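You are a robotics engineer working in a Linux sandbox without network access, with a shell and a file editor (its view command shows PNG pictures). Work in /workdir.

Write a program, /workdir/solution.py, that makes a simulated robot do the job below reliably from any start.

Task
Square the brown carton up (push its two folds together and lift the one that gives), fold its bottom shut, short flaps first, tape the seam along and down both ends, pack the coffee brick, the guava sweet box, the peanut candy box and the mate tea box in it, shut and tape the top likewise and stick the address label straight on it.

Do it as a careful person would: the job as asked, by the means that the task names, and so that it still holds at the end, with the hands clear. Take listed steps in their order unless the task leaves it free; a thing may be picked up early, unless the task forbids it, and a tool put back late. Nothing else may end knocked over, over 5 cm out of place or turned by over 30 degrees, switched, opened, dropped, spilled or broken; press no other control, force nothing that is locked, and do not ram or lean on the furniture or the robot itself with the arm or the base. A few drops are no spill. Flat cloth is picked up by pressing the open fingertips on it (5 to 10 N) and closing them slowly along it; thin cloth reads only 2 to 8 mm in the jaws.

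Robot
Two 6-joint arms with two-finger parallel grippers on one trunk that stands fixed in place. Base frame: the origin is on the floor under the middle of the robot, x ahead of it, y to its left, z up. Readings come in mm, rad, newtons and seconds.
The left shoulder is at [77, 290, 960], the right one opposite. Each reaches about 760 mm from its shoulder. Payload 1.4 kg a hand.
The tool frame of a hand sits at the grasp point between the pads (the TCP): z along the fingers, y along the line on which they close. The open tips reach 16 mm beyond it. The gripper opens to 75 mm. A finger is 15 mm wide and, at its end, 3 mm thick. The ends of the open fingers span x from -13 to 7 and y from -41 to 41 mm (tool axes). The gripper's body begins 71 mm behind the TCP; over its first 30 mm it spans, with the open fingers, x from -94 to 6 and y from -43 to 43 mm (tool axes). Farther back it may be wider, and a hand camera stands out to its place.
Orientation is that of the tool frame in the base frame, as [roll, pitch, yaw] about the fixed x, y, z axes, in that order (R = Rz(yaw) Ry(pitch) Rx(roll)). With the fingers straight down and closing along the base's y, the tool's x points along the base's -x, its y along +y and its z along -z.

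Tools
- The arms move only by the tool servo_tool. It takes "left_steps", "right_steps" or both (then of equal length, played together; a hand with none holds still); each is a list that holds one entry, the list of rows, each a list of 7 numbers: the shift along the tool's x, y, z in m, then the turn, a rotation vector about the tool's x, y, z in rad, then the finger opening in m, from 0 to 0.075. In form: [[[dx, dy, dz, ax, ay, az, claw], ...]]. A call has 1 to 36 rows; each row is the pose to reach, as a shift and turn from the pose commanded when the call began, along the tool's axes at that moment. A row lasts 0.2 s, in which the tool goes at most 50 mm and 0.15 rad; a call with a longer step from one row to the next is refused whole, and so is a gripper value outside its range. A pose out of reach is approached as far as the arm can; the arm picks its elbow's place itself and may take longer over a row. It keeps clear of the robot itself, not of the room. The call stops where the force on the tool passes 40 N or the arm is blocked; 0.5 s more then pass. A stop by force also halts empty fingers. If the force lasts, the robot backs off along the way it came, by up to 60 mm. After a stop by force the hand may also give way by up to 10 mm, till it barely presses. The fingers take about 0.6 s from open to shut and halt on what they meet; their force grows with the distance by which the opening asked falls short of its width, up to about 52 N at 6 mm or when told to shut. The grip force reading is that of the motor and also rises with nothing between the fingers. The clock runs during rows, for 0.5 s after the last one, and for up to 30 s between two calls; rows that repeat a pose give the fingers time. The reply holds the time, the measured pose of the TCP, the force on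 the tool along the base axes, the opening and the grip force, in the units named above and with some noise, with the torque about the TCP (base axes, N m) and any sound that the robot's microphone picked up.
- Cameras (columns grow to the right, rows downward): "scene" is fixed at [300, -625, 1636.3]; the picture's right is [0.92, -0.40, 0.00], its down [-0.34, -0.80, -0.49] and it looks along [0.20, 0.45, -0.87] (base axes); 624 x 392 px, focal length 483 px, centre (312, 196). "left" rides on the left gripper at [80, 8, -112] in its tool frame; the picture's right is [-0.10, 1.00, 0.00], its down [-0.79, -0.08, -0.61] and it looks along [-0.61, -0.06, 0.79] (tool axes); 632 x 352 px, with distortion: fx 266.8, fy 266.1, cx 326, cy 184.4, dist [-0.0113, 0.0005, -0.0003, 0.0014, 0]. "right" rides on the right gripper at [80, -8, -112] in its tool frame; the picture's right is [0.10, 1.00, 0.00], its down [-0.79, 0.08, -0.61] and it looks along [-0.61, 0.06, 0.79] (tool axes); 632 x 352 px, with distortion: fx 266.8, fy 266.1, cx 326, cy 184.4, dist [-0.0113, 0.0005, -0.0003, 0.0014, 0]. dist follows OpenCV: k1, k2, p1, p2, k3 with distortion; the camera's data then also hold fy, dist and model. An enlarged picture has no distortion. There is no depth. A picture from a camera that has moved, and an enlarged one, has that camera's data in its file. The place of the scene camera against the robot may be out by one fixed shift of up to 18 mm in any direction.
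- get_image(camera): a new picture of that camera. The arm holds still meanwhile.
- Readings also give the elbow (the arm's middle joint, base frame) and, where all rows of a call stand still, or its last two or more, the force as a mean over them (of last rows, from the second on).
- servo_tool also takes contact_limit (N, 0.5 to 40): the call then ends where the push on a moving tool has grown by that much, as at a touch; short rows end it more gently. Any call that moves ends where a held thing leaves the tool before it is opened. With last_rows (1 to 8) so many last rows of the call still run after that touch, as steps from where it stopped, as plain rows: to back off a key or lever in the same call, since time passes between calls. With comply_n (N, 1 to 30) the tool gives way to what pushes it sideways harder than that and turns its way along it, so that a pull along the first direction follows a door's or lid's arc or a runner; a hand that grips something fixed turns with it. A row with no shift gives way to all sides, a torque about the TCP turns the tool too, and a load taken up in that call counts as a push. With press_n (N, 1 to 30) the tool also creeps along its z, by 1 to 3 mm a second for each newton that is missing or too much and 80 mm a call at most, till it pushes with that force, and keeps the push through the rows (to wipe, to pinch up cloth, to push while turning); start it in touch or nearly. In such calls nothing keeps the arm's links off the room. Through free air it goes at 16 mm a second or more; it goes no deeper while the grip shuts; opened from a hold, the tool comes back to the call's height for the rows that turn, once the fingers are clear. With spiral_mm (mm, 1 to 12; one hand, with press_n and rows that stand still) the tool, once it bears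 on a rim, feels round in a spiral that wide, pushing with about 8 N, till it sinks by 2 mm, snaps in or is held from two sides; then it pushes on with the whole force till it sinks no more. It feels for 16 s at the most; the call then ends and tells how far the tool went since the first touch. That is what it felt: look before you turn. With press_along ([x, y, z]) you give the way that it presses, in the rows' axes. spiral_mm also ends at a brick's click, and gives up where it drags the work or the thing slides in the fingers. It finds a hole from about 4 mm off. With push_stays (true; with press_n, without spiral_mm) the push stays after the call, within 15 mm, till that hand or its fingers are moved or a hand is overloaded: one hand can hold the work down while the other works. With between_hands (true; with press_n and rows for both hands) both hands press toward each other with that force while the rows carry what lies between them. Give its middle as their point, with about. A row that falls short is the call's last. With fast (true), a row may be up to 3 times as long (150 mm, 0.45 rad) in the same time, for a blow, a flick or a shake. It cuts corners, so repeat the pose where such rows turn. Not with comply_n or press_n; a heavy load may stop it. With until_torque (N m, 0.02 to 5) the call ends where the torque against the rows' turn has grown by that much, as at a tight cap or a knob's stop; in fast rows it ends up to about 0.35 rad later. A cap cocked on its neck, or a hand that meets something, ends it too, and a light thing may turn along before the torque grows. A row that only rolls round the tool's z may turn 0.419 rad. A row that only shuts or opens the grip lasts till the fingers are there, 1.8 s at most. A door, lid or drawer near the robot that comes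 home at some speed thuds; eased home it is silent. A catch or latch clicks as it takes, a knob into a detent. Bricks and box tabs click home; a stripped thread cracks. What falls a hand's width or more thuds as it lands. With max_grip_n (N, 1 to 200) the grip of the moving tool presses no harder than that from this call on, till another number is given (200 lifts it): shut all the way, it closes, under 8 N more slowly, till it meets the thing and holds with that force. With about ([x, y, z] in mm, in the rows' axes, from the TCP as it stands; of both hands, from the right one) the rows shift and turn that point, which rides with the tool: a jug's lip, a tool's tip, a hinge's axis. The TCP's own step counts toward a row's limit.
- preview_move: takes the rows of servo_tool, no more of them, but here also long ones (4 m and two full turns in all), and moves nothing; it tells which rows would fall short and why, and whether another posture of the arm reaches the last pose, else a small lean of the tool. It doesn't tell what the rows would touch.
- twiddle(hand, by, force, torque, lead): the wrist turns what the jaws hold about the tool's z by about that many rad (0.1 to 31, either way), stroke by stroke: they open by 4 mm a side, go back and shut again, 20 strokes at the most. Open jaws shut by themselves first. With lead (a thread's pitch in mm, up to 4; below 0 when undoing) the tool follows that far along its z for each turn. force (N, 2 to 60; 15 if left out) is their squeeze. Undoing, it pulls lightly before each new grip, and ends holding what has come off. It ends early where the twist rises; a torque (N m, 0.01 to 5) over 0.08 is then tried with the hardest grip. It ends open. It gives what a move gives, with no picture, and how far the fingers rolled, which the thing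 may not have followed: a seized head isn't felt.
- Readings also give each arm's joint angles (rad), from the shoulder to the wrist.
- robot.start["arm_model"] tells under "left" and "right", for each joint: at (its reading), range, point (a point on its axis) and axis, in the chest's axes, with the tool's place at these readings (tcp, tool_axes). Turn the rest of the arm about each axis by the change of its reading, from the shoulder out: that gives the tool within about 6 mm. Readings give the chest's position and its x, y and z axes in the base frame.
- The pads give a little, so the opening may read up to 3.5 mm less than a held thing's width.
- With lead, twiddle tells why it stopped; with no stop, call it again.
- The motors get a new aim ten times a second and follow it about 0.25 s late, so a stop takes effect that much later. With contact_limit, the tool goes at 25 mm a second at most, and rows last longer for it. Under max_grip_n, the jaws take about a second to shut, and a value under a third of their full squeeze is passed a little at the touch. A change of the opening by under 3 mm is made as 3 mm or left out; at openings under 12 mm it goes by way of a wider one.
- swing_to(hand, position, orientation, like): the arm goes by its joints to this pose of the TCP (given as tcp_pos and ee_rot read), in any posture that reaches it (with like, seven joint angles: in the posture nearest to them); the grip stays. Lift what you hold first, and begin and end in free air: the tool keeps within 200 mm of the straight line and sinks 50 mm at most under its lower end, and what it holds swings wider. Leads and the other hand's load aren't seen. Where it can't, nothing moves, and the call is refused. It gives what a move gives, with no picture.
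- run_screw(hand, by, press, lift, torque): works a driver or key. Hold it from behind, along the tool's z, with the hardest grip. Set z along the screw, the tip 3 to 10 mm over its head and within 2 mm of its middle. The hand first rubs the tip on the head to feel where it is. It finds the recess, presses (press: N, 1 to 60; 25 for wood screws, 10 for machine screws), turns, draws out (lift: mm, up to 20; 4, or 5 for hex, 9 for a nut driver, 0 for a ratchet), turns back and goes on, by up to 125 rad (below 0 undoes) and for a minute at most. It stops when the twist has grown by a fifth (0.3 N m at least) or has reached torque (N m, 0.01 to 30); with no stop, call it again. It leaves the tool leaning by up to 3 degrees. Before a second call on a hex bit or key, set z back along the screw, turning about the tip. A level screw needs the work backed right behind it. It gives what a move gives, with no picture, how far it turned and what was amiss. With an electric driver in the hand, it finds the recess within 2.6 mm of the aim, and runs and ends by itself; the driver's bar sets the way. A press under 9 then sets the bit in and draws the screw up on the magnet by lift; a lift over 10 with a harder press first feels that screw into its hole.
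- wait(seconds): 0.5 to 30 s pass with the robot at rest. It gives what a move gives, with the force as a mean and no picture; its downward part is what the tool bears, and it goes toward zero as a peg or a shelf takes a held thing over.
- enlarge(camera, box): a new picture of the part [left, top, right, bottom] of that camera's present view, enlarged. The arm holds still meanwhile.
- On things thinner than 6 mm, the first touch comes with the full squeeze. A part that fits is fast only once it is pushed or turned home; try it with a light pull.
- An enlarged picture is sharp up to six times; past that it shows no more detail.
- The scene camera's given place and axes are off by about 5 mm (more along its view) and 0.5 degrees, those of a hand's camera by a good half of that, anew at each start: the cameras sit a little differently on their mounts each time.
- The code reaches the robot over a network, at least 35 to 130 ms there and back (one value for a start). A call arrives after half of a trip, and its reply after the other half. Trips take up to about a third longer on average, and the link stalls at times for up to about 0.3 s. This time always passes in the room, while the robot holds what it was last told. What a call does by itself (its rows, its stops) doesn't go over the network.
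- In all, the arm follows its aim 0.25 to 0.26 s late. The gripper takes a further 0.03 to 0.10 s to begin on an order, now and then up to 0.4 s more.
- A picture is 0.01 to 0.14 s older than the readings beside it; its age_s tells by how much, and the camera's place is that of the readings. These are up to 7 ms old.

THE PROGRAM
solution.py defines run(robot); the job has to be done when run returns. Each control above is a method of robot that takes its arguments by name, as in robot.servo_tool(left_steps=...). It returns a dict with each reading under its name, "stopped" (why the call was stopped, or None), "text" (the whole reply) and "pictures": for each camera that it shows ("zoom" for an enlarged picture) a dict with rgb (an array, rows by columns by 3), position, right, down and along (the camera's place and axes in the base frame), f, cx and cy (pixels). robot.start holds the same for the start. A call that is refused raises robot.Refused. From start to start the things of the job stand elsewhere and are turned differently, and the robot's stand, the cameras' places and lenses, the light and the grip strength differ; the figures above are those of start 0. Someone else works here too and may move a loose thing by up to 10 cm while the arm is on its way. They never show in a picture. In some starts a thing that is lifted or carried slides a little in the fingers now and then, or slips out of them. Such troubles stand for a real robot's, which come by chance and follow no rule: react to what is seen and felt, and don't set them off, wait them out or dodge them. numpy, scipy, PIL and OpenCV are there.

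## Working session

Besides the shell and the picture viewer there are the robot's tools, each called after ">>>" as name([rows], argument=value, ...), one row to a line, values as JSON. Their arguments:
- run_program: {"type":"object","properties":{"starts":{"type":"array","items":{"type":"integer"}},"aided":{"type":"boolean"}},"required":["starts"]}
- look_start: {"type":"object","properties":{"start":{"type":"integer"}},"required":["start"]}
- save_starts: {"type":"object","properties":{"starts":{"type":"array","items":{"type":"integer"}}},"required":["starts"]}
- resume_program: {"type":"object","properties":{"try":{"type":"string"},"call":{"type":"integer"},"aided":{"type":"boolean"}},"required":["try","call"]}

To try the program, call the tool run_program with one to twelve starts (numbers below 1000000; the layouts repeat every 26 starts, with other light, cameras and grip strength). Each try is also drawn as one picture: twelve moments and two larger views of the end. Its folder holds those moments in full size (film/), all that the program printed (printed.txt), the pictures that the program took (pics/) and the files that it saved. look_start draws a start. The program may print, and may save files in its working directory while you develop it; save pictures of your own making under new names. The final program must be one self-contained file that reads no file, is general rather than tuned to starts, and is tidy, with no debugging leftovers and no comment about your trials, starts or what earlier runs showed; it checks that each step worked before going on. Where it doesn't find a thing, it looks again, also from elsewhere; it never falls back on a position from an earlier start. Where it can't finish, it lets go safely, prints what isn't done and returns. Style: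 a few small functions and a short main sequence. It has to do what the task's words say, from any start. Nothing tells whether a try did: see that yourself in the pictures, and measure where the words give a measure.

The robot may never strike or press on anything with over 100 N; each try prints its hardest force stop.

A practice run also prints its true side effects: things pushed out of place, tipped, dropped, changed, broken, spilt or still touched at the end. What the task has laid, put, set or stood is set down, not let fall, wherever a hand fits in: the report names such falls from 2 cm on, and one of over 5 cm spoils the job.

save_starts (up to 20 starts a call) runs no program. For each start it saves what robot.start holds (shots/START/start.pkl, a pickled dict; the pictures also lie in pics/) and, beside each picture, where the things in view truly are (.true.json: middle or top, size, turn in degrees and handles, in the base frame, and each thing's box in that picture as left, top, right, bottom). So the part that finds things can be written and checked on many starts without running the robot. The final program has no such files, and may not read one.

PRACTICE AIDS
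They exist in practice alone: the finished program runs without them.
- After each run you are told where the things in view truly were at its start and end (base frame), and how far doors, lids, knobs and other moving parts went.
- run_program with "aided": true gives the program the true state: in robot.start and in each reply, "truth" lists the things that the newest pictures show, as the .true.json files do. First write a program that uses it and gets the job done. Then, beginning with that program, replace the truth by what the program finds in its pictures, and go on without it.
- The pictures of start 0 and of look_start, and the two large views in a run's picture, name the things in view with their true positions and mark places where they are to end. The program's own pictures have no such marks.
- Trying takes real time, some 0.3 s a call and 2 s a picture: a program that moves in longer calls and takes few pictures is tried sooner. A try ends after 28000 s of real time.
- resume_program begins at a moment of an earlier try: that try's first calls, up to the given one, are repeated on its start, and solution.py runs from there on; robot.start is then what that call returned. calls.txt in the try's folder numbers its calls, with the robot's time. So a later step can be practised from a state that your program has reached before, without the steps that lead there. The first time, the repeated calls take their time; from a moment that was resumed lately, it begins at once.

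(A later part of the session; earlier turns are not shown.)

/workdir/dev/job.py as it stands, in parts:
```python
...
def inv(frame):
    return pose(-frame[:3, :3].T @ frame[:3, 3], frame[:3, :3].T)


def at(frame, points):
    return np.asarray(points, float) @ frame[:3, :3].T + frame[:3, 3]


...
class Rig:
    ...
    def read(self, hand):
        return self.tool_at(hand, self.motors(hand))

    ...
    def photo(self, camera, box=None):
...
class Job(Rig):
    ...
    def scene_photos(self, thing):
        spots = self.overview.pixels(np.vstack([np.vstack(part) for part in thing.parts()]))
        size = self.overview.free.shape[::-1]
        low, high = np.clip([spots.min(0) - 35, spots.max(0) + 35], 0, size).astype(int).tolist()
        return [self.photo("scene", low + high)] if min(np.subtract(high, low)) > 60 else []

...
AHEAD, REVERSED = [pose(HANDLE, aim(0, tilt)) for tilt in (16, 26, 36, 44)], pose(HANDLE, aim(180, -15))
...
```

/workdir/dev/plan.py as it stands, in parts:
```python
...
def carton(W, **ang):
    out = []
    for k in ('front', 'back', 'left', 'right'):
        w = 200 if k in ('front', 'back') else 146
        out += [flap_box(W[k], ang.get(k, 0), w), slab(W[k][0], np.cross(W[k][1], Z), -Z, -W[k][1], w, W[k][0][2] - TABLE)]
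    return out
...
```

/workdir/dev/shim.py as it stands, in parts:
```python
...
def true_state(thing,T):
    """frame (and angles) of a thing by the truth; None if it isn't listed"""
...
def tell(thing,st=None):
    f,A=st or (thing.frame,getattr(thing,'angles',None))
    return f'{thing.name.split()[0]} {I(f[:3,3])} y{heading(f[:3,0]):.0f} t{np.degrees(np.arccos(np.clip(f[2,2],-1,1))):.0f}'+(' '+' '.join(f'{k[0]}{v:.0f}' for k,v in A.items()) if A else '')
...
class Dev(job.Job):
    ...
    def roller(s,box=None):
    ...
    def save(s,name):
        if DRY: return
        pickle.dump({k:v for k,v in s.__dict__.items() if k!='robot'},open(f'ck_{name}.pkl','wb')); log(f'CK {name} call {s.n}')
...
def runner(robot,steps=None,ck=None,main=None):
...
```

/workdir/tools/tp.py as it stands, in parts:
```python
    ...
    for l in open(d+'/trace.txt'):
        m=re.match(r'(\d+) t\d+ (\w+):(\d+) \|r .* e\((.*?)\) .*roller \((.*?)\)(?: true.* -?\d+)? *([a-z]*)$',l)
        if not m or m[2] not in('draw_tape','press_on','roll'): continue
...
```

View /workdir/view/m.png

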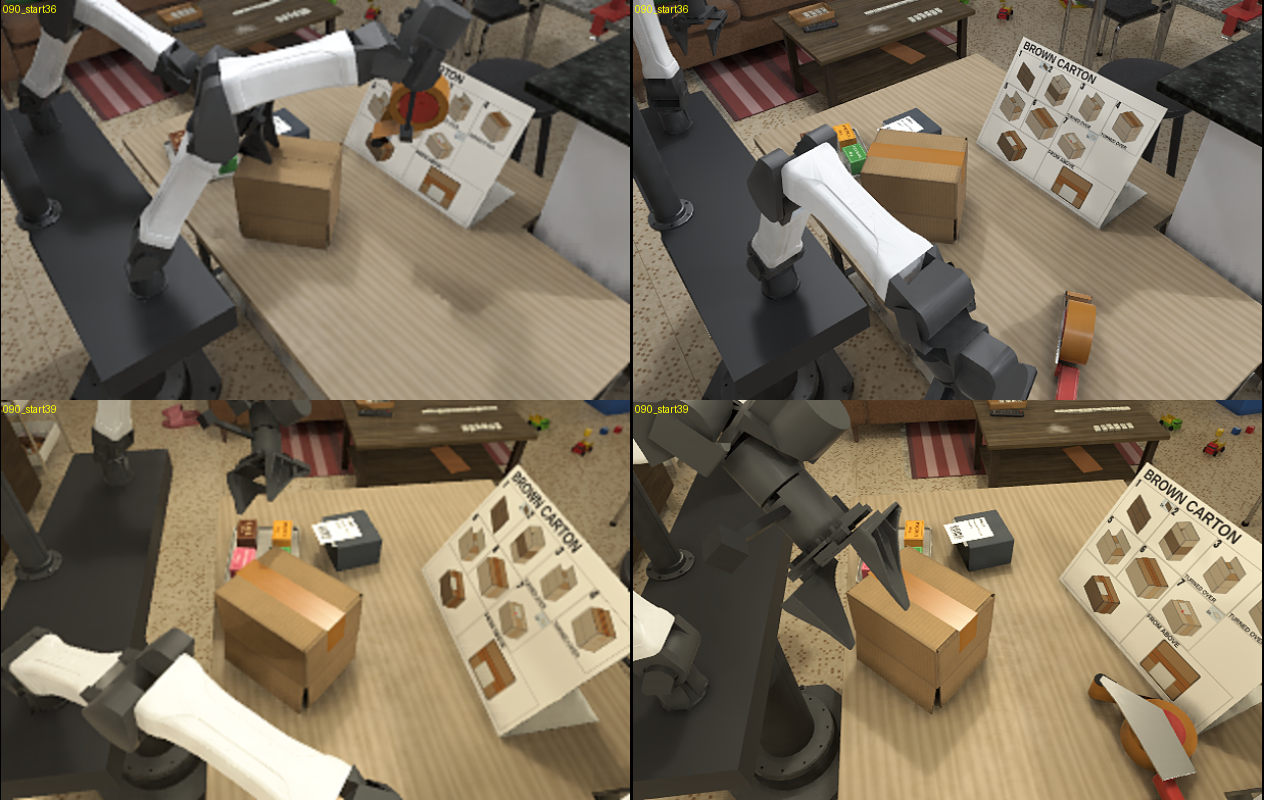

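```bash
cd /workdir && awk '($1>=213 && $1<=218)|| ($1>=246&&$1<=253) || ($1>=279 && $1<=285)' runs/090_start36/trace.txt | cut -c1-95; echo; awk '($1>=274 && $1<=281)||($1>=345&&$1<=352)' runs/090_start39/trace.txt | cut -c1-105; grep "tape carton" runs/090_start39/log.txt | cut -c1-100; echo; sed -n '/CK 4/,/Trace/p' runs/090_start26/log.txt | cut -c1-125;  awk '($1>=380 && $1<=389)' runs/090_start26/trace.txt | cut -c1-95; echo; sed -n '/CK 3/,/pinch/p' runs/090_start38/log.txt | cut -c1-125
```

```text
214 t475 take:1179 |r (408,-689,790) e(1,-1,0) F(0,0,1) w60 
215 t477 take:1181 |r (408,-689,752) e(1,-1,0) F(0,0,1) w60 
216 t479 take:1182 |r (407,-689,751) e(0,-1,-1) F(0,-1,2) w22 
217 t480 take_gun:1206 |r (414,-687,817) e(8,2,6) F(0,0,-2) w29 
218 t482 <genexpr>:1071 |r (418,-684,823) e(-182,-295,-354) F(0,0,0) w0 
246 t548 take:1173 |r (401,-705,807) e(-1,-2,1) F(-1,2,0) w60 
249 t551 take:1179 |r (403,-704,789) e(-1,-1,-1) F(0,1,0) w60 
250 t554 take:1181 |r (403,-703,751) e(-1,0,-1) F(-2,0,1) w60 
251 t555 take:1182 |r (404,-704,750) e(0,-1,-1) F(-2,3,2) w22 
252 t556 take_gun:1206 |r (405,-703,812) e(1,0,1) F(0,1,-6) w22 
253 t563 <genexpr>:1071 |r (599,-382,1180) e(0,1,3) F(0,1,-5) w22 roller (-184,-17,75) 
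279 t622 draw_tape:1687 |r (276,-23,1140) e(-2,0,4) F(0,0,-6) w22 roller (154,-2,52) s
280 t624 draw_tape:1688 |l (461,-127,953) e(3,3,0) F(0,0,0) w0 roller (154,0,51) 
281 t627 tape:1714 |l (429,-68,988) e(-2,1,-1) F(2,-1,0) w75 roller (154,0,51) 
282 t637 <genexpr>:1071 |r (254,-37,1307) e(1,2,6) F(0,-2,-5) w22 roller (159,23,220) 
284 t646 <genexpr>:1071 |r (391,-707,971) e(-3,-1,2) F(-1,0,-4) w22 roller (-448,197,82) 
285 t648 put_down:1191 |r (406,-707,789) e(5,-4,8) F(-1,-1,0) w0 t

274 t591 draw_tape:1680 |r (526,-297,1114) e(4,2,12) F(0,0,3) w22 roller (-92,2,4) r
275 t593 draw_tape:1680 |r (514,-280,1114) e(6,0,17) F(2,-2,3) w22 roller (-76,-1,3) 
276 t594 draw_tape:1680 |r (512,-278,1114) e(9,-1,21) F(1,-2,4) w22 roller (-75,-2,3) 
277 t596 draw_tape:1680 |r (506,-274,1114) e(8,1,24) F(3,-2,6) w22 roller (-69,0,3) 
278 t597 draw_tape:1680 |r (496,-263,1114) e(9,-2,19) F(3,-1,3) w22 roller (-53,-1,3) 
279 t598 draw_tape:1680 |r (494,-260,1114) e(9,1,21) F(2,-1,3) w22 roller (-49,-1,3) 
280 t599 draw_tape:1680 |r (494,-261,1113) e(10,1,24) F(-1,1,8) w22 roller (-50,-1,2) 
281 t601 draw_tape:1680 |r (481,-247,1114) e(9,-1,21) F(2,0,4) w22 roller (-31,0,3) 
345 t762 draw_tape:1680 |r (529,-280,1110) e(5,5,13) F(1,0,4) w22 roller (-91,-2,4) r
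346 t764 draw_tape:1680 |r (517,-267,1111) e(9,1,19) F(2,-2,4) w22 roller (-79,-3,4) r
347 t766 draw_tape:1680 |r (500,-250,1112) e(10,1,20) F(1,-1,3) w22 roller (-55,-2,4) r
348 t767 draw_tape:1680 |r (481,-234,1111) e(8,1,20) F(1,-2,3) w22 roller (-29,1,4) 
349 t768 draw_tape:1680 |r (483,-234,1110) e(10,2,21) F(-1,-1,7) w22 roller (-29,0,4) 
350 t769 draw_tape:1680 |r (484,-234,1110) e(12,2,26) F(-1,1,6) w22 roller (-30,0,3) 
351 t771 draw_tape:1680 |r (476,-226,1112) e(10,2,22) F(1,-1,4) w22 roller (-25,0,4) 
352 t772 draw_tape:1680 |r (475,-226,1111) e(11,2,23) F(0,0,4) w22 roller (-24,0,4) 
[259 t=557] L20 tape carton (430,-219,866) y-48 t0 n90 r87 f90 l87 c91 e(-2,-3,0) q36
[322 t=696] L23 tape carton (435,-204,866) y-48 t0 n90 r87 f90 l87 c91 e(-1,-3,0) q33
[330 t=722] L24 tape carton (435,-204,866) y-48 t0 n90 r87 f90 l87 c91 e(-2,-5,0) q31
[386 t=854] L27 tape carton (438,-191,866) y-47 t0 n90 r87 f90 l87 c91 e(-2,-4,0) q32
[395 t=874] L28 tape carton (437,-190,866) y-47 t0 n90 r87 f90 l87 c91 e(-2,-3,0) q32
[419 t=928] L32 tape carton (438,-190,866) y-48 t0 n90 r87 f90 l87 c91 e(-1,-3,0) q32
[445 t=977] L35 tape carton (437,-191,866) y-46 t0 n90 r87 f90 l87 c91 e(-3,-4,0) q33

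CK 4 call 325
[329 t=711] L22 take_box>take:1174 coffee (476,57,744) y-87 t0 e(-2,-3,0) q33
[342 t=730] L23 pack>bring_near:1768 coffee (363,-38,744) y1 t0 e(-1,-2,4) q27
[347 t=741] L24 take_box>take:1174 coffee (357,-40,744) y2 t0 e(-7,-4,4) q27
[360 t=764] L25 pack>put_in:1812 coffee (456,-252,747) y-88 t0 e(-1,-4,0) q31
[364 t=774] L26 pack carton (418,-210,794) y-89 t0 n0 r0 f0 l2 c90 e(-1,-3,2) q37
[368 t=786] L27 take_box>take:1174 guava (475,157,744) y-92 t0 e(-1,-3,0) q43
[381 t=805] L28 pack>bring_near:1768 guava (360,-40,744) y1 t0 e(-3,-3,4) q28
[386 t=815] L29 take_box>take:1174 guava (352,-43,744) y1 t0 e(-11,-6,4) q28
  # 387 take_box>take:1179 stopped in row 2 (right hand): the force on the tool passed its limit at 50 N (the readings are fr
  # 389 take_box>take:1181 stopped in row 1 (right hand): the force on the tool changed by as much as was asked; the commande
PRINT Once more, as the fingers didn't get hold of the guava sweet box.
[397 t=832] L30 pack>recover:1157 guava (361,-39,744) y2 t0 e(-2,-2,4) q25
  # 400 take_box>take:1173 stopped in row 7 (right hand): the force on the tool passed its limit at 50 N (the readings are fr
[405 t=846] L31 take_box>take:1174 guava (357,-42,744) y1 t0 e(-6,-5,4) q32
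[419 t=869] L32 pack>put_in:1812 guava (464,-155,744) y91 t0 e(-2,-2,-4) q25
[422 t=874] L33 pack carton (424,-211,794) y-85 t0 n0 r-2 f0 l6 c90 e(1,-2,2) q32
[426 t=886] L34 take_box>take:1174 peanut (387,55,744) y-91 t0 e(-5,-4,0) q39
[440 t=909] L35 pack>put_in:1812 peanut (406,-237,747) y-82 t0 e(-2,-4,0) q35
[444 t=919] L36 pack carton (424,-171,794) y-83 t0 n0 r0 f0 l64 c90 e(0,-2,2) q34
[456 t=939] L37 pack>reposition:1534 carton (430,-213,794) y-87 t0 n-2 r0 f0 l64 c90 e(0,-4,2) q34
[460 t=953] L38 take_box>take:1174 mate (389,157,744) y-86 t0 e(-1,-2,0) q42
[474 t=974] L39 pack>bring_near:1768 mate (361,-39,744) y-1 t0 e(-2,-1,4) q39
[479 t=984] L40 take_box>take:1174 mate (356,-41,744) y2 t0 e(-7,-3,4) q43
[492 t=1007] L41 pack>put_in:1812 mate (471,-254,787) y-85 t0 e(1,-3,-2) q37
[496 t=1017] L42 pack carton (430,-213,794) y-87 t0 n-2 r0 f0 l62 c90 e(-1,-3,2) q29
CK 5 call 496
[506 t=1054] L43 fold_flaps carton (427,-153,794) y-92 t0 n0 r1 f-2 l63 c90 e(0,-4,2) q32
[517 t=1089] L44 fold_flaps carton (429,-95,794) y-97 t0 n0 r1 f0 l63 c90 e(0,-2,2) q34
[527 t=1122] L45 fold_flaps carton (435,-42,794) y-99 t0 n0 r1 f-2 l63 c90 e(1,-3,2) q34
[537 t=1152] L46 fold_flaps carton (442,14,794) y-101 t0 n0 r1 f-2 l65 c90 e(-1,-3,2) q35
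(most recent call last):
  File "/workdir/dev/shim.py", line 162, in runner
    (aided_ready if i==0 and OPT['truth'] else STEPS[i][1])(g); g.save(str(i))
    ~~~~~~~~~~~~~~~~~~~~~~~~~~~~~~~~~~~~~~~~~~~~~~~~~~~~~~~^^^
  File "/workdir/dev/job.py", line 1547, in fold_flaps
    persist(job, carton, lambda: carton.folded("left", "right") > 52, lambda: fold_short_flaps(job, 142 if empty else 130))
    ~~~~~~~^^^^^^^^^^^^^^^^^^^^^^^^^^^^^^^^^^^^^^^^^^^^^^^^^^^^^^^^^^^^^^^^^^^^^^^^^^^^^^^^^^^^^^^^^^^^^^^^^^^^^^^^^^^^^^^^
  File "/workdir/dev/job.py", line 1150, in persist
    raise Trouble(f"the {thing.name} didn't come right in {tries} tries")
job.Trouble: the carton didn't come right in 4 tries

real 1499 s, sim 1152 s, 537 calls
382 t810 park:1081 |l (196,489,931) e(-4,-1,1) F(0,1,1) w75 
383 t814 <genexpr>:1071 |r (385,-41,916) e(-2,0,0) F(-3,-3,-1) w75 
384 t815 take:1173 |r (371,-50,835) e(-3,-10,19) F(0,0,29) w72 
387 t817 take:1179 |r (375,-59,840) e(9,-16,40) F(0,-2,11) w72 
389 t819 take:1181 |r (375,-69,839) e(10,-26,78) F(-3,-2,0) w72 

CK 3 call 308
[323 t=728] L20 turn_over carton (422,-215,818) y-86 t90 n0 r0 f0 l0 c90 e(-2,2,0) q39
[338 t=765] L21 turn_over>set_upright:1538 carton (449,-207,794) y-87 t0 n2 r0 f2 l2 c90 e(-1,3,2) q36
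CK 4 call 338
[343 t=783] L22 take_box>take:1174 guava (414,10,744) y87 t0 e(0,2,0) q30
[355 t=804] L23 pack>put_in:1812 guava (490,-250,747) y-90 t0 e(-2,1,0) q37
[358 t=806] L24 pack carton (451,-204,794) y-89 t0 n2 r0 f2 l2 c90 e(-1,4,2) q35
!! reach reposition>pinch:1403 left -12 joint 3 row 22 / 23
```

```bash
cd /workdir && cat > solution.py <<'E'
import sys; sys.path.insert(0,'/workdir/dev')
from shim import *
OPT.update(truth=False,gun=False)
def run(robot):
    t=robot.start['time_s']; s,ck=min(((596,(39,2)),(646,(36,2)),(815,(26,4))),key=lambda p:abs(p[0]-t))[1]
    g=Dev(robot,f'/workdir/runs/090_start{s}/ck_{ck}.pkl')
    for c in ('scene','right','left'): Image.fromarray(g.photo(c).rgb).save(f'/workdir/view/p{s}{c}.png')
    if s!=26:
        g.gun.frame=g.read('right')@inv(REVERSED)
        g.scene_photos(g.carton); g.carton.frame=true_state(g.carton,g.truth)[0]
        print(tell(g.carton,true_state(g.carton,g.truth)),g.roller(True)); G_=g.truth['red tape gun']
        print({k:v for k,v in G_.items() if k!='box'}, 'believed',at(g.gun.frame,(0,0,29)),at(g.gun.frame,(-94,-17,29)),tell(g.gun))
    Image.fromarray(g.scene_photos(g.carton if s==26 else g.gun)[0].rgb).save(f'/workdir/view/p{s}zoom.png')
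E
grep -h "true (" runs/088_*/trace.txt | sed 's/.*roller //' | awk '{gsub(/[(),]/," "); if ($3>-5 && $1<60) printf "%d:%d/%d%s ", $1,$2,$6,$NF~/r/?"r":"-"}'
```

```text
-93:1/-2r -11:0/-8r -91:5/5r -9:4/1r -96:-1/2r -14:-2/1r -94:1/4r -12:2/-1r -93:6/14r -11:5/9r -94:5/7r -11:4/5r -91:4/8r -7:3/6r -94:0/4r -15:-1/-2r -93:3/7r -12:3/1r -97:3/-4r -10:3/-10r -94:3/6r -13:2/0r -92:6/15r -4:6/13r -95:3/8r -4:4/7r -95:7/11r -5:7/7- -95:3/5r -8:2/3- -93:3/12r -7:4/10r -93:7/11r -4:4/7r -94:5/8r -5:4/7r 
```

>>> resume_program(try="090_start39", call=277, aided=true)

```text
start 39: the program ran to its end; ended at 597 s after 6 calls; force stops 0; side effects: wj carton back bottom is still touched; wj carton front bottom is still touched; wj gun is still touched; picture: runs/091_start39/film.png
truly, at the start (base frame, mm): brown carton middle [453.0, -134.0, 742.0], turned -65.0 degrees; coffee brick middle [361.0, 164.0, 764.0], turned -95.0 degrees; brown carton inside top [412.0, -153.0, 818.0], turned -65.0 degrees; guava sweet box middle [349.0, 64.0, 761.0], turned -100.0 degrees; peanut candy box middle [446.0, 154.0, 763.0], turned -98.0 degrees; mate tea box middle [434.0, 54.0, 764.0], turned -94.0 degrees; address label middle [571.0, 94.0, 815.0], turned -80.0 degrees; brown carton left bottom flap middle [365.0, -148.0, 748.0], turned to 0.0 degrees (shut 90.0, open 0.0); brown carton front bottom flap middle [372.0, -172.0, 742.0], turned to 0.0 degrees (shut 90.0, open 0.0); brown carton left wall middle [442.0, -112.0, 748.0], turned to 2.0 degrees (shut 90.0, open 0.0); pantry tray middle [398.0, 109.0, 746.0], turned -97.0 degrees; brown carton left top flap middle [518.0, -75.0, 748.0], turned to 0.0 degrees (shut 90.0, open 0.0); brown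 carton back bottom flap middle [437.0, -308.0, 751.0], turned to 0.0 degrees (shut 90.0, open 0.0); brown carton front top flap middle [533.0, -96.0, 742.0], turned to 0.0 degrees (shut 90.0, open 0.0); brown carton back wall middle [517.0, -270.0, 751.0], turned to 178.0 degrees (shut 90.0, open 0.0); brown carton right bottom flap middle [451.0, -329.0, 744.0], turned to -0.0 degrees (shut 90.0, open 0.0)
truly, at the end (base frame, mm): brown carton middle [385.0, -257.0, 862.0], turned -48.0 degrees; brown carton inside top [441.0, -206.0, 908.0], turned -48.0 degrees; guava sweet box middle [349.0, 64.0, 761.0], turned -100.0 degrees; address label middle [571.0, 94.0, 815.0], turned -80.0 degrees; brown carton left bottom flap middle [398.0, -159.0, 910.0], turned to 90.0 degrees (shut 90.0, open 0.0); brown carton front bottom flap middle [412.0, -232.0, 914.0], turned to 90.3 degrees (shut 90.0, open 0.0); brown carton back bottom flap middle [469.0, -180.0, 915.0], turned to 90.3 degrees (shut 90.0, open 0.0); red tape gun middle [499.0, -303.0, 1072.0], turned -9.0 degrees; brown carton left wall middle [373.0, -130.0, 864.0], turned to 89.9 degrees (shut 90.0, open 0.0); brown carton right bottom flap middle [484.0, -253.0, 910.0], turned to 90.0 degrees (shut 90.0, open 0.0); brown carton back wall middle [498.0, -154.0, 865.0], turned to 90.1 degrees (shut 90.0, open 0.0); brown carton right wall middle [510.0, -281.0, 864.0], turned to 89.9 degrees (shut 90.0, open 0.0); brown carton front top flap middle [376.0, -266.0, 776.0], turned to -20.8 degrees (shut 90.0, open 0.0); brown carton right top flap middle [511.0, -280.0, 779.0], turned to -0.0 degrees (shut 90.0, open 0.0); label feeder middle [603.0, 100.0, 777.0], turned -80.0 degrees
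truly, parts that move: brown carton left bottom flap turns from 90 (shut) to 0 (open) degrees: 0 at the start, -1.9 to 125.3 on the way, 90 at the end; brown carton front bottom flap turns from 90 (shut) to 0 (open) degrees: 0 at the start, -2.1 to 90.3 on the way, 90.3 at the end; brown carton left wall turns from 90 (shut) to 0 (open) degrees: 2 at the start, 2 to 135 on the way, 89.9 at the end; brown carton left top flap turns from 90 (shut) to 0 (open) degrees: 0 at the start, 0 to 1.2 on the way, 1.2 at the end; brown carton back bottom flap turns from 90 (shut) to 0 (open) degrees: 0 at the start, -12.3 to 90.3 on the way, 90.3 at the end; brown carton front top flap turns from 90 (shut) to 0 (open) degrees: 0 at the start, -20.8 to 1.3 on the way, -20.8 at the end; brown carton back wall turns from 90 (shut) to 0 (open) degrees: 178 at the start, 45 to 178 on the way, 90.1 at the end; brown carton right bottom flap turns from 90 (shut) to 0 (open) degrees: -0 at the start, -0.3 to 132.7 on the way, 90 at the end
carton (442,-206,863) y-48 t1 n90 r90 f90 l90 c90  roller (-67,12,8) true (-68,17,12) lean -3 ax (1,0) cart (0,0) 0
{'name': 'red tape gun', 'centre': [499.0, -303.0, 1072.0], 'size': [307.0, 125.0, 58.0], 'yaw': -9.0, 'tilt': 92, 'foot_top_z': [914.0, 1229.0], 'handles': [[482.0, -289.0, 1164.0]], 'n': 242} believed [ 505.6 -299.5 1068.1] [ 491.7 -284.9 1161.4] tape (528,-281,1068) y-33 t91
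```

>>> resume_program(try="090_start36", call=284, aided=true)

```text
start 36: the program ran to its end; ended at 647 s after 6 calls; force stops 0; side effects: wj gun is still touched; picture: runs/092_start36/film.png
truly, at the start (base frame, mm): brown carton middle [394.0, -170.0, 742.0], turned -98.0 degrees; coffee brick middle [339.0, 158.0, 764.0], turned -101.0 degrees; brown carton inside top [350.0, -164.0, 818.0], turned -98.0 degrees; guava sweet box middle [316.0, 60.0, 761.0], turned -106.0 degrees; peanut candy box middle [422.0, 139.0, 763.0], turned -104.0 degrees; mate tea box middle [400.0, 41.0, 764.0], turned -100.0 degrees; address label middle [526.0, 20.0, 815.0], turned -90.0 degrees; pantry tray middle [369.0, 99.0, 746.0], turned -103.0 degrees; brown carton left bottom flap middle [314.0, -134.0, 748.0], turned to 0.0 degrees (shut 90.0, open 0.0); brown carton front bottom flap middle [306.0, -158.0, 742.0], turned to 0.0 degrees (shut 90.0, open 0.0); brown carton left wall middle [398.0, -146.0, 748.0], turned to 2.0 degrees (shut 90.0, open 0.0); brown carton back bottom flap middle [285.0, -306.0, 751.0], turned to 0.0 degrees (shut 90.0, open 0.0); brown carton back wall middle [373.0, -319.0, 751.0], turned to 178.0 degrees (shut 90.0, open 0.0); brown carton right bottom flap middle [286.0, -332.0, 744.0], turned to -0.0 degrees (shut 90.0, open 0.0); brown carton left top flap middle [482.0, -158.0, 748.0], turned to 0.0 degrees (shut 90.0, open 0.0); brown carton front top flap middle [482.0, -183.0, 742.0], turned to 0.0 degrees (shut 90.0, open 0.0)
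truly, at the end (base frame, mm): brown carton middle [374.0, -252.0, 866.0], turned -46.0 degrees; coffee brick middle [339.0, 158.0, 764.0], turned -101.0 degrees; brown carton inside top [429.0, -199.0, 911.0], turned -46.0 degrees; guava sweet box middle [316.0, 60.0, 761.0], turned -106.0 degrees; peanut candy box middle [422.0, 139.0, 763.0], turned -104.0 degrees; mate tea box middle [400.0, 41.0, 764.0], turned -100.0 degrees; address label middle [526.0, 20.0, 815.0], turned -90.0 degrees; red tape gun middle [426.0, -677.0, 983.0], turned 14.0 degrees; brown carton left bottom flap middle [385.0, -153.0, 913.0], turned to 90.0 degrees (shut 90.0, open 0.0); brown carton back bottom flap middle [458.0, -172.0, 917.0], turned to 90.3 degrees (shut 90.0, open 0.0); brown carton left wall middle [359.0, -125.0, 866.0], turned to 89.8 degrees (shut 90.0, open 0.0); brown carton back wall middle [485.0, -146.0, 866.0], turned to 90.2 degrees (shut 90.0, open 0.0); brown carton front bottom flap middle [402.0, -225.0, 917.0], turned to 90.3 degrees (shut 90.0, open 0.0); brown carton right bottom flap middle [474.0, -245.0, 913.0], turned to 90.0 degrees (shut 90.0, open 0.0); brown carton left top flap middle [359.0, -125.0, 782.0], turned to 0.2 degrees (shut 90.0, open 0.0); brown carton back top flap middle [484.0, -147.0, 778.0], turned to 1.7 degrees (shut 90.0, open 0.0)
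truly, parts that move: brown carton left bottom flap turns from 90 (shut) to 0 (open) degrees: 0 at the start, -0.2 to 126.3 on the way, 90 at the end; brown carton front bottom flap turns from 90 (shut) to 0 (open) degrees: 0 at the start, -1.5 to 90.3 on the way, 90.3 at the end; brown carton left wall turns from 90 (shut) to 0 (open) degrees: 2 at the start, 2 to 135 on the way, 89.8 at the end; brown carton back bottom flap turns from 90 (shut) to 0 (open) degrees: 0 at the start, -12 to 90.3 on the way, 90.3 at the end; brown carton back wall turns from 90 (shut) to 0 (open) degrees: 178 at the start, 45 to 178 on the way, 90.2 at the end; brown carton right bottom flap turns from 90 (shut) to 0 (open) degrees: -0 at the start, -0.3 to 129.1 on the way, 90 at the end; brown carton left top flap turns from 90 (shut) to 0 (open) degrees: 0 at the start, 0 to 0.2 on the way, 0.2 at the end; brown carton front top flap turns from 90 (shut) to 0 (open) degrees: 0 at the start, -2.4 to 1.4 on the way, -2.1 at the end
carton (430,-199,866) y-46 t0 n90 r90 f90 l90 c89  roller (-452,231,80) true (-366,213,-20) lean -48 ax (8,56) cart (0,0) 0
{'name': 'red tape gun', 'centre': [426.0, -677.0, 983.0], 'size': [307.0, 125.0, 58.0], 'yaw': 14.0, 'tilt': 9, 'foot_top_z': [936.0, 1030.0], 'handles': [[340.0, -716.0, 991.0]], 'n': 206} believed [ 429.1 -675.8  987.8] [ 343.3 -717.7  986.8] tape (431,-679,959) y16 t8
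```

>>> resume_program(try="090_start26", call=384, aided=true)

```text
start 26: the program ran to its end; ended at 816 s after 4 calls; force stops 0; side effects: wj carton left top is still touched; picture: runs/093_start26/film.png
truly, at the start (base frame, mm): brown carton middle [520.0, -203.0, 742.0], turned -100.0 degrees; coffee brick middle [478.0, 60.0, 764.0], turned 93.0 degrees; brown carton inside top [476.0, -195.0, 818.0], turned -100.0 degrees; guava sweet box middle [476.0, 160.0, 761.0], turned 88.0 degrees; peanut candy box middle [392.0, 59.0, 763.0], turned 90.0 degrees; mate tea box middle [390.0, 159.0, 764.0], turned 94.0 degrees; address label middle [611.0, 29.0, 815.0], turned -99.0 degrees; brown carton left bottom flap middle [441.0, -163.0, 748.0], turned to 0.0 degrees (shut 90.0, open 0.0); brown carton front bottom flap middle [433.0, -187.0, 742.0], turned to 0.0 degrees (shut 90.0, open 0.0); brown carton back bottom flap middle [407.0, -335.0, 751.0], turned to 0.0 degrees (shut 90.0, open 0.0); brown carton left wall middle [525.0, -178.0, 748.0], turned to 2.0 degrees (shut 90.0, open 0.0); brown carton right bottom flap middle [407.0, -360.0, 744.0], turned to -0.0 degrees (shut 90.0, open 0.0); brown carton back wall middle [495.0, -350.0, 751.0], turned to 178.0 degrees (shut 90.0, open 0.0); brown carton right wall middle [490.0, -375.0, 744.0], turned to 2.0 degrees (shut 90.0, open 0.0); brown carton left top flap middle [608.0, -193.0, 748.0], turned to 0.0 degrees (shut 90.0, open 0.0); brown carton front top flap middle [608.0, -218.0, 742.0], turned to 0.0 degrees (shut 90.0, open 0.0)
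truly, at the end (base frame, mm): brown carton middle [484.0, -176.0, 792.0], turned -91.0 degrees; coffee brick middle [444.0, -216.0, 767.0], turned -90.0 degrees; brown carton inside top [407.0, -175.0, 748.0], turned -91.0 degrees; guava sweet box middle [363.0, -37.0, 757.0], turned -179.0 degrees; peanut candy box middle [392.0, 59.0, 763.0], turned 90.0 degrees; mate tea box middle [390.0, 159.0, 764.0], turned 94.0 degrees; address label middle [611.0, 29.0, 815.0], turned -99.0 degrees; brown carton left top flap middle [408.0, -73.0, 877.0], turned to -0.4 degrees (shut 90.0, open 0.0); brown carton left wall middle [408.0, -73.0, 792.0], turned to 89.8 degrees (shut 90.0, open 0.0); brown carton left bottom flap middle [408.0, -112.0, 746.0], turned to 89.9 degrees (shut 90.0, open 0.0); brown carton back top flap middle [330.0, -174.0, 881.0], turned to 0.4 degrees (shut 90.0, open 0.0); brown carton back wall middle [330.0, -174.0, 792.0], turned to 90.2 degrees (shut 90.0, open 0.0); brown carton front top flap middle [484.0, -176.0, 881.0], turned to -0.5 degrees (shut 90.0, open 0.0); brown carton back bottom flap middle [368.0, -175.0, 742.0], turned to 90.2 degrees (shut 90.0, open 0.0); brown carton front bottom flap middle [445.0, -175.0, 742.0], turned to 90.2 degrees (shut 90.0, open 0.0); pantry tray middle [434.0, 110.0, 746.0], turned 91.0 degrees
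truly, parts that move: brown carton left bottom flap turns from 90 (shut) to 0 (open) degrees: 0 at the start, 0 to 124.9 on the way, 89.9 at the end; brown carton front bottom flap turns from 90 (shut) to 0 (open) degrees: 0 at the start, -2.1 to 90.3 on the way, 90.2 at the end; brown carton back bottom flap turns from 90 (shut) to 0 (open) degrees: 0 at the start, -7.1 to 90.3 on the way, 90.2 at the end; brown carton left wall turns from 90 (shut) to 0 (open) degrees: 2 at the start, 2 to 135 on the way, 89.8 at the end; brown carton right bottom flap turns from 90 (shut) to 0 (open) degrees: -0 at the start, -0 to 130.9 on the way, 89.9 at the end; brown carton back wall turns from 90 (shut) to 0 (open) degrees: 178 at the start, 45 to 178 on the way, 90.2 at the end; brown carton right wall turns from 90 (shut) to 0 (open) degrees: 2 at the start, 2 to 135 on the way, 89.8 at the end; brown carton left top flap turns from 90 (shut) to 0 (open) degrees: 0 at the start, -3.3 to 1.2 on the way, -0.4 at the end
```

```bash
cd /workdir && wc -l src/*.py && cat > solution.py <<'EOF'
import sys; sys.path.insert(0,'/workdir/dev')
from shim import *
OPT.update(truth=False,gun=False)
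def run(robot): runner(robot, range(0,10))
EOF
cat src/a_geometry.py src/b_arm.py
```

```text
  130 src/a_geometry.py
   82 src/b_arm.py
   32 src/c_view.py
  166 src/d_rig.py
  143 src/e_calibrate.py
  152 src/f_things.py
  262 src/g_find.py
  148 src/h_job.py
  104 src/i_handle.py
  143 src/j_square.py
  215 src/k_flaps.py
  115 src/l_tape.py
  123 src/m_pack.py
   41 src/n_label.py
   34 src/z_main.py
 1890 total
from contextlib import suppress
from copy import copy, deepcopy
from functools import lru_cache
from itertools import product

import cv2
import numpy as np
from scipy.linalg import block_diag
from scipy.sparse import coo_matrix
from scipy.sparse.csgraph import connected_components
from scipy.spatial import cKDTree
from scipy.spatial.transform import Rotation

# ---------------------------------------------------------------- geometry (mm, degrees; joints in rad)

X, Y, Z = np.eye(3)
DOWN = np.diag([-1.0, 1, -1])
TIP = np.array([0.0, 0, 16])
STAY = np.eye(4)[None]
TABLE = 740.0


class Trouble(Exception):
    """A step that could not be done."""


def vec(*values):
    return np.array(values, float)


def norm(v):
    return np.linalg.norm(v, axis=-1)


def unit(v):
    return np.asarray(v, float) / np.maximum(norm(v), 1e-12)[..., None]


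def spun(vector):
    return cv2.Rodrigues(np.array(vector, float))[0]


def rot(axis, degrees):
    return spun(unit(axis) * np.radians(degrees))


def rotvec(turn):
    return Rotation.from_matrix(turn[:3, :3]).as_rotvec()


def pose(place=(0, 0, 0), turn=None):
    frame = np.eye(4)
    frame[:3, 3] = place
    if turn is not None:
        frame[:3, :3] = turn[:3, :3]
    return frame


def flat(x, y, z, yaw):
    return pose((x, y, z), rot(Z, yaw))


def inv(frame):
    return pose(-frame[:3, :3].T @ frame[:3, 3], frame[:3, :3].T)


def at(frame, points):
    return np.asarray(points, float) @ frame[:3, :3].T + frame[:3, 3]


def heading(v):
    return np.degrees(np.arctan2(v[1], v[0]))


def wrap(degrees, period=360):
    return (degrees + period / 2) % period - period / 2


def axes(z, x):
    """The turn whose z axis is z and whose x axis lies nearest to x."""
    y = unit(np.cross(z, x))
    return np.column_stack([np.cross(y, unit(z)), y, unit(z)])


def blend(a, b, share):
    return pose(a[:3, 3] + share * (b[:3, 3] - a[:3, 3]), a[:3, :3] @ spun(share * rotvec(inv(a) @ b)))


def apart(a, b):
    """The distance and the angle between two frames."""
    return norm(a[:3, 3] - b[:3, 3]), np.degrees(norm(rotvec(inv(a) @ b)))


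def near_to(frame, other, distance, angle):
    return all(np.less(apart(frame, other), (distance, angle)))


def aim(toward, tilt=0.0, roll=0.0):
    """Fingers down, then tilted so that they point toward a heading, and rolled about themselves."""
    return rot(Z, toward) @ rot(Y, -tilt) @ DOWN @ rot(Z, roll)


def tip_at(place, turn, tip=TIP):
    return pose(np.asarray(place, float) - turn[:3, :3] @ tip, turn)


def prism(outline, zs):
    """A convex solid, as two rings of corners."""
    return np.array([[(x, y, z) for x, y in outline] for z in zs], float)


def block(xs, ys, zs):
    return prism([(xs[0], ys[0]), (xs[1], ys[0]), (xs[1], ys[1]), (xs[0], ys[1])], zs)


def drum(x, y, radius, zs):
    return prism([(x + radius * np.cos(a), y + radius * np.sin(a)) for a in np.arange(20) * np.pi / 10], zs)


def skin(solids, step=10):
    """Points all over the faces of solids."""
    points = []
    for low, high in solids:
        faces = [(low[i - 1], low[i], high[i - 1], high[i]) for i in range(len(low))]
        faces += [(ring[i], ring[i + 1], ring[-1 - i], ring[-2 - i]) for ring in (low, high) for i in range(len(low) // 2 - 1)]
        for a, b, c, d in faces:
            count = int(max(norm(b - a), norm(d - c)) / step) + 2
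            rows = int(max(norm(c - a), norm(d - b)) / step) + 2
            points.append(np.linspace(np.linspace(a, b, count), np.linspace(c, d, count), rows).reshape(-1, 3))
    return np.vstack(points)
# ---------------------------------------------------------------- the arms

SIDE = {"left": 1.0, "right": -1.0}
LOWEST = vec(-2.57, -1.52, 0.36, -1.52, 0.05, -2.04)
HIGHEST = vec(3.0, 2.04, 3.04, 1.52, 3.09, 2.04)
UPPER, FORE, STRAIGHT = 264, np.hypot(245, 60), np.arctan2(60, 245)
WRIST = vec(-44, 0, -166.3)
STIFFNESS = vec(330, 300, 300, 15.5, 14, 9.5)  # N m per rad
FRICTION = np.radians([0.05, 0.25, 0.25, 0.9, 0.9, 0.9])  # how far each joint stays behind its aim
GIVE = np.radians([0.06, 0.06, 0.02, 0.45, 0.65, 0.5])  # per N m, beyond what the motors read


def shoulder(hand):
    return vec(60, 300 * SIDE[hand], 960)


def links(hand, joints):
    """The frames of the six joints and of the tool."""
    s, q = SIDE[hand], np.degrees(joints)
    frames = [pose(shoulder(hand), rot(Z, -s * q[0]))]
    for place, turn in (((20, 0, 0), rot(Y, q[1])), ((0, 0, 264), rot(Y, q[2] - 90)),
                        ((245, 0, 60), rot(Y, q[3] - 90)), ((0, 0, -74), rot(X, s * (q[4] - 90))),
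                        ((0, 0, 0), rot(Z, s * q[5])), (WRIST, DOWN)):
        frames.append(frames[-1] @ pose(place, turn))
    return frames


def fk(hand, joints):
    return links(hand, joints)[-1]


def ik(hand, tool):
    """The joint angles for a tool pose, elbow up; a pose that is too far gives a stretched arm."""
    s, wrist = SIDE[hand], at(tool, WRIST) - shoulder(hand)
    turn = rot(Z, -heading(wrist)) @ tool[:3, :3] @ DOWN
    pitch = np.arctan2(turn[0, 2], turn[2, 2])
    out, up = norm(wrist[:2]) - 20 + 74 * np.sin(pitch), wrist[2] + 74 * np.cos(pitch)
    bend = np.arccos(np.clip((out ** 2 + up ** 2 - UPPER ** 2 - FORE ** 2) / (2 * UPPER * FORE), -1, 1))
    lift = np.arctan2(out, up) - np.arctan2(FORE * np.sin(bend), UPPER + FORE * np.cos(bend))
    elbow = bend + STRAIGHT
    return vec(-s * np.radians(heading(wrist)), lift, elbow, pitch - lift - elbow + np.pi,
               np.pi / 2 - s * np.arcsin(np.clip(turn[1, 2], -1, 1)), s * np.arctan2(turn[1, 0], turn[1, 1]))


def jacobian(hand, joints, point):
    """How far a point that rides with the tool shifts with each joint."""
    s, frames = SIDE[hand], links(hand, joints)
    return np.column_stack([np.cross(frame[:3, :3] @ axis, point - frame[:3, 3])
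                            for frame, axis in zip(frames, (-s * Z, Y, Y, Y, s * X, s * Z))])


def sag(hand, joints):
    """How far the hand's weight bends the joints unseen."""
    return -0.009 * GIVE * jacobian(hand, joints, at(fk(hand, joints), (-30, 0, -100)))[2]


def loaded(hand, tool, force, point=TIP):
    """The pose to ask for so that the soft arm, with its tool held at a pose, pushes with this force."""
    joints = ik(hand, tool)
    return fk(hand, joints + jacobian(hand, joints, at(tool, point)).T @ force / 1000 / STIFFNESS)


def arm_solids(hand, jaw):
    """The arm's solids, each with the number of the link that carries it."""
    side = 8 * SIDE[hand]
    fingers = [np.vstack([block((back, 6), sorted((k * jaw / 2, k * (jaw / 2 + thick))), (z,))
                          for z, back, thick in ((-58, -72, 21), (16, -5, 3.5))]) for k in (-1, 1)]
    tool = fingers + [block((-94, 6), (-44, 44), (-101, -66)), drum(-44, 0, 36, (-200, -101)),
                      block((6, 92), (side - 14, side + 14), (-128, -102))]
    return [(6, solid) for solid in tool] + [
        (3, block((-38, 38), (-38, 38), (-74, 35))), (3, at(pose((0, 0, -74), rot(Y, 90)), drum(0, 0, 30, (30, 90)))),
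        (2, block((-40, 250), (-34, 34), (21, 89))), (1, block((-55, 55), (-55, 55), (0, 300)))]


@lru_cache(maxsize=None)
def arm_skin(hand, jaw):
    return [(link, skin([solid], 10 if link > 2 else 20)) for link, solid in arm_solids(hand, jaw)]


def arm_at(hand, tool, parts):
    frames = links(hand, ik(hand, tool))
    return [at(frames[link], part) for link, part in parts]
```

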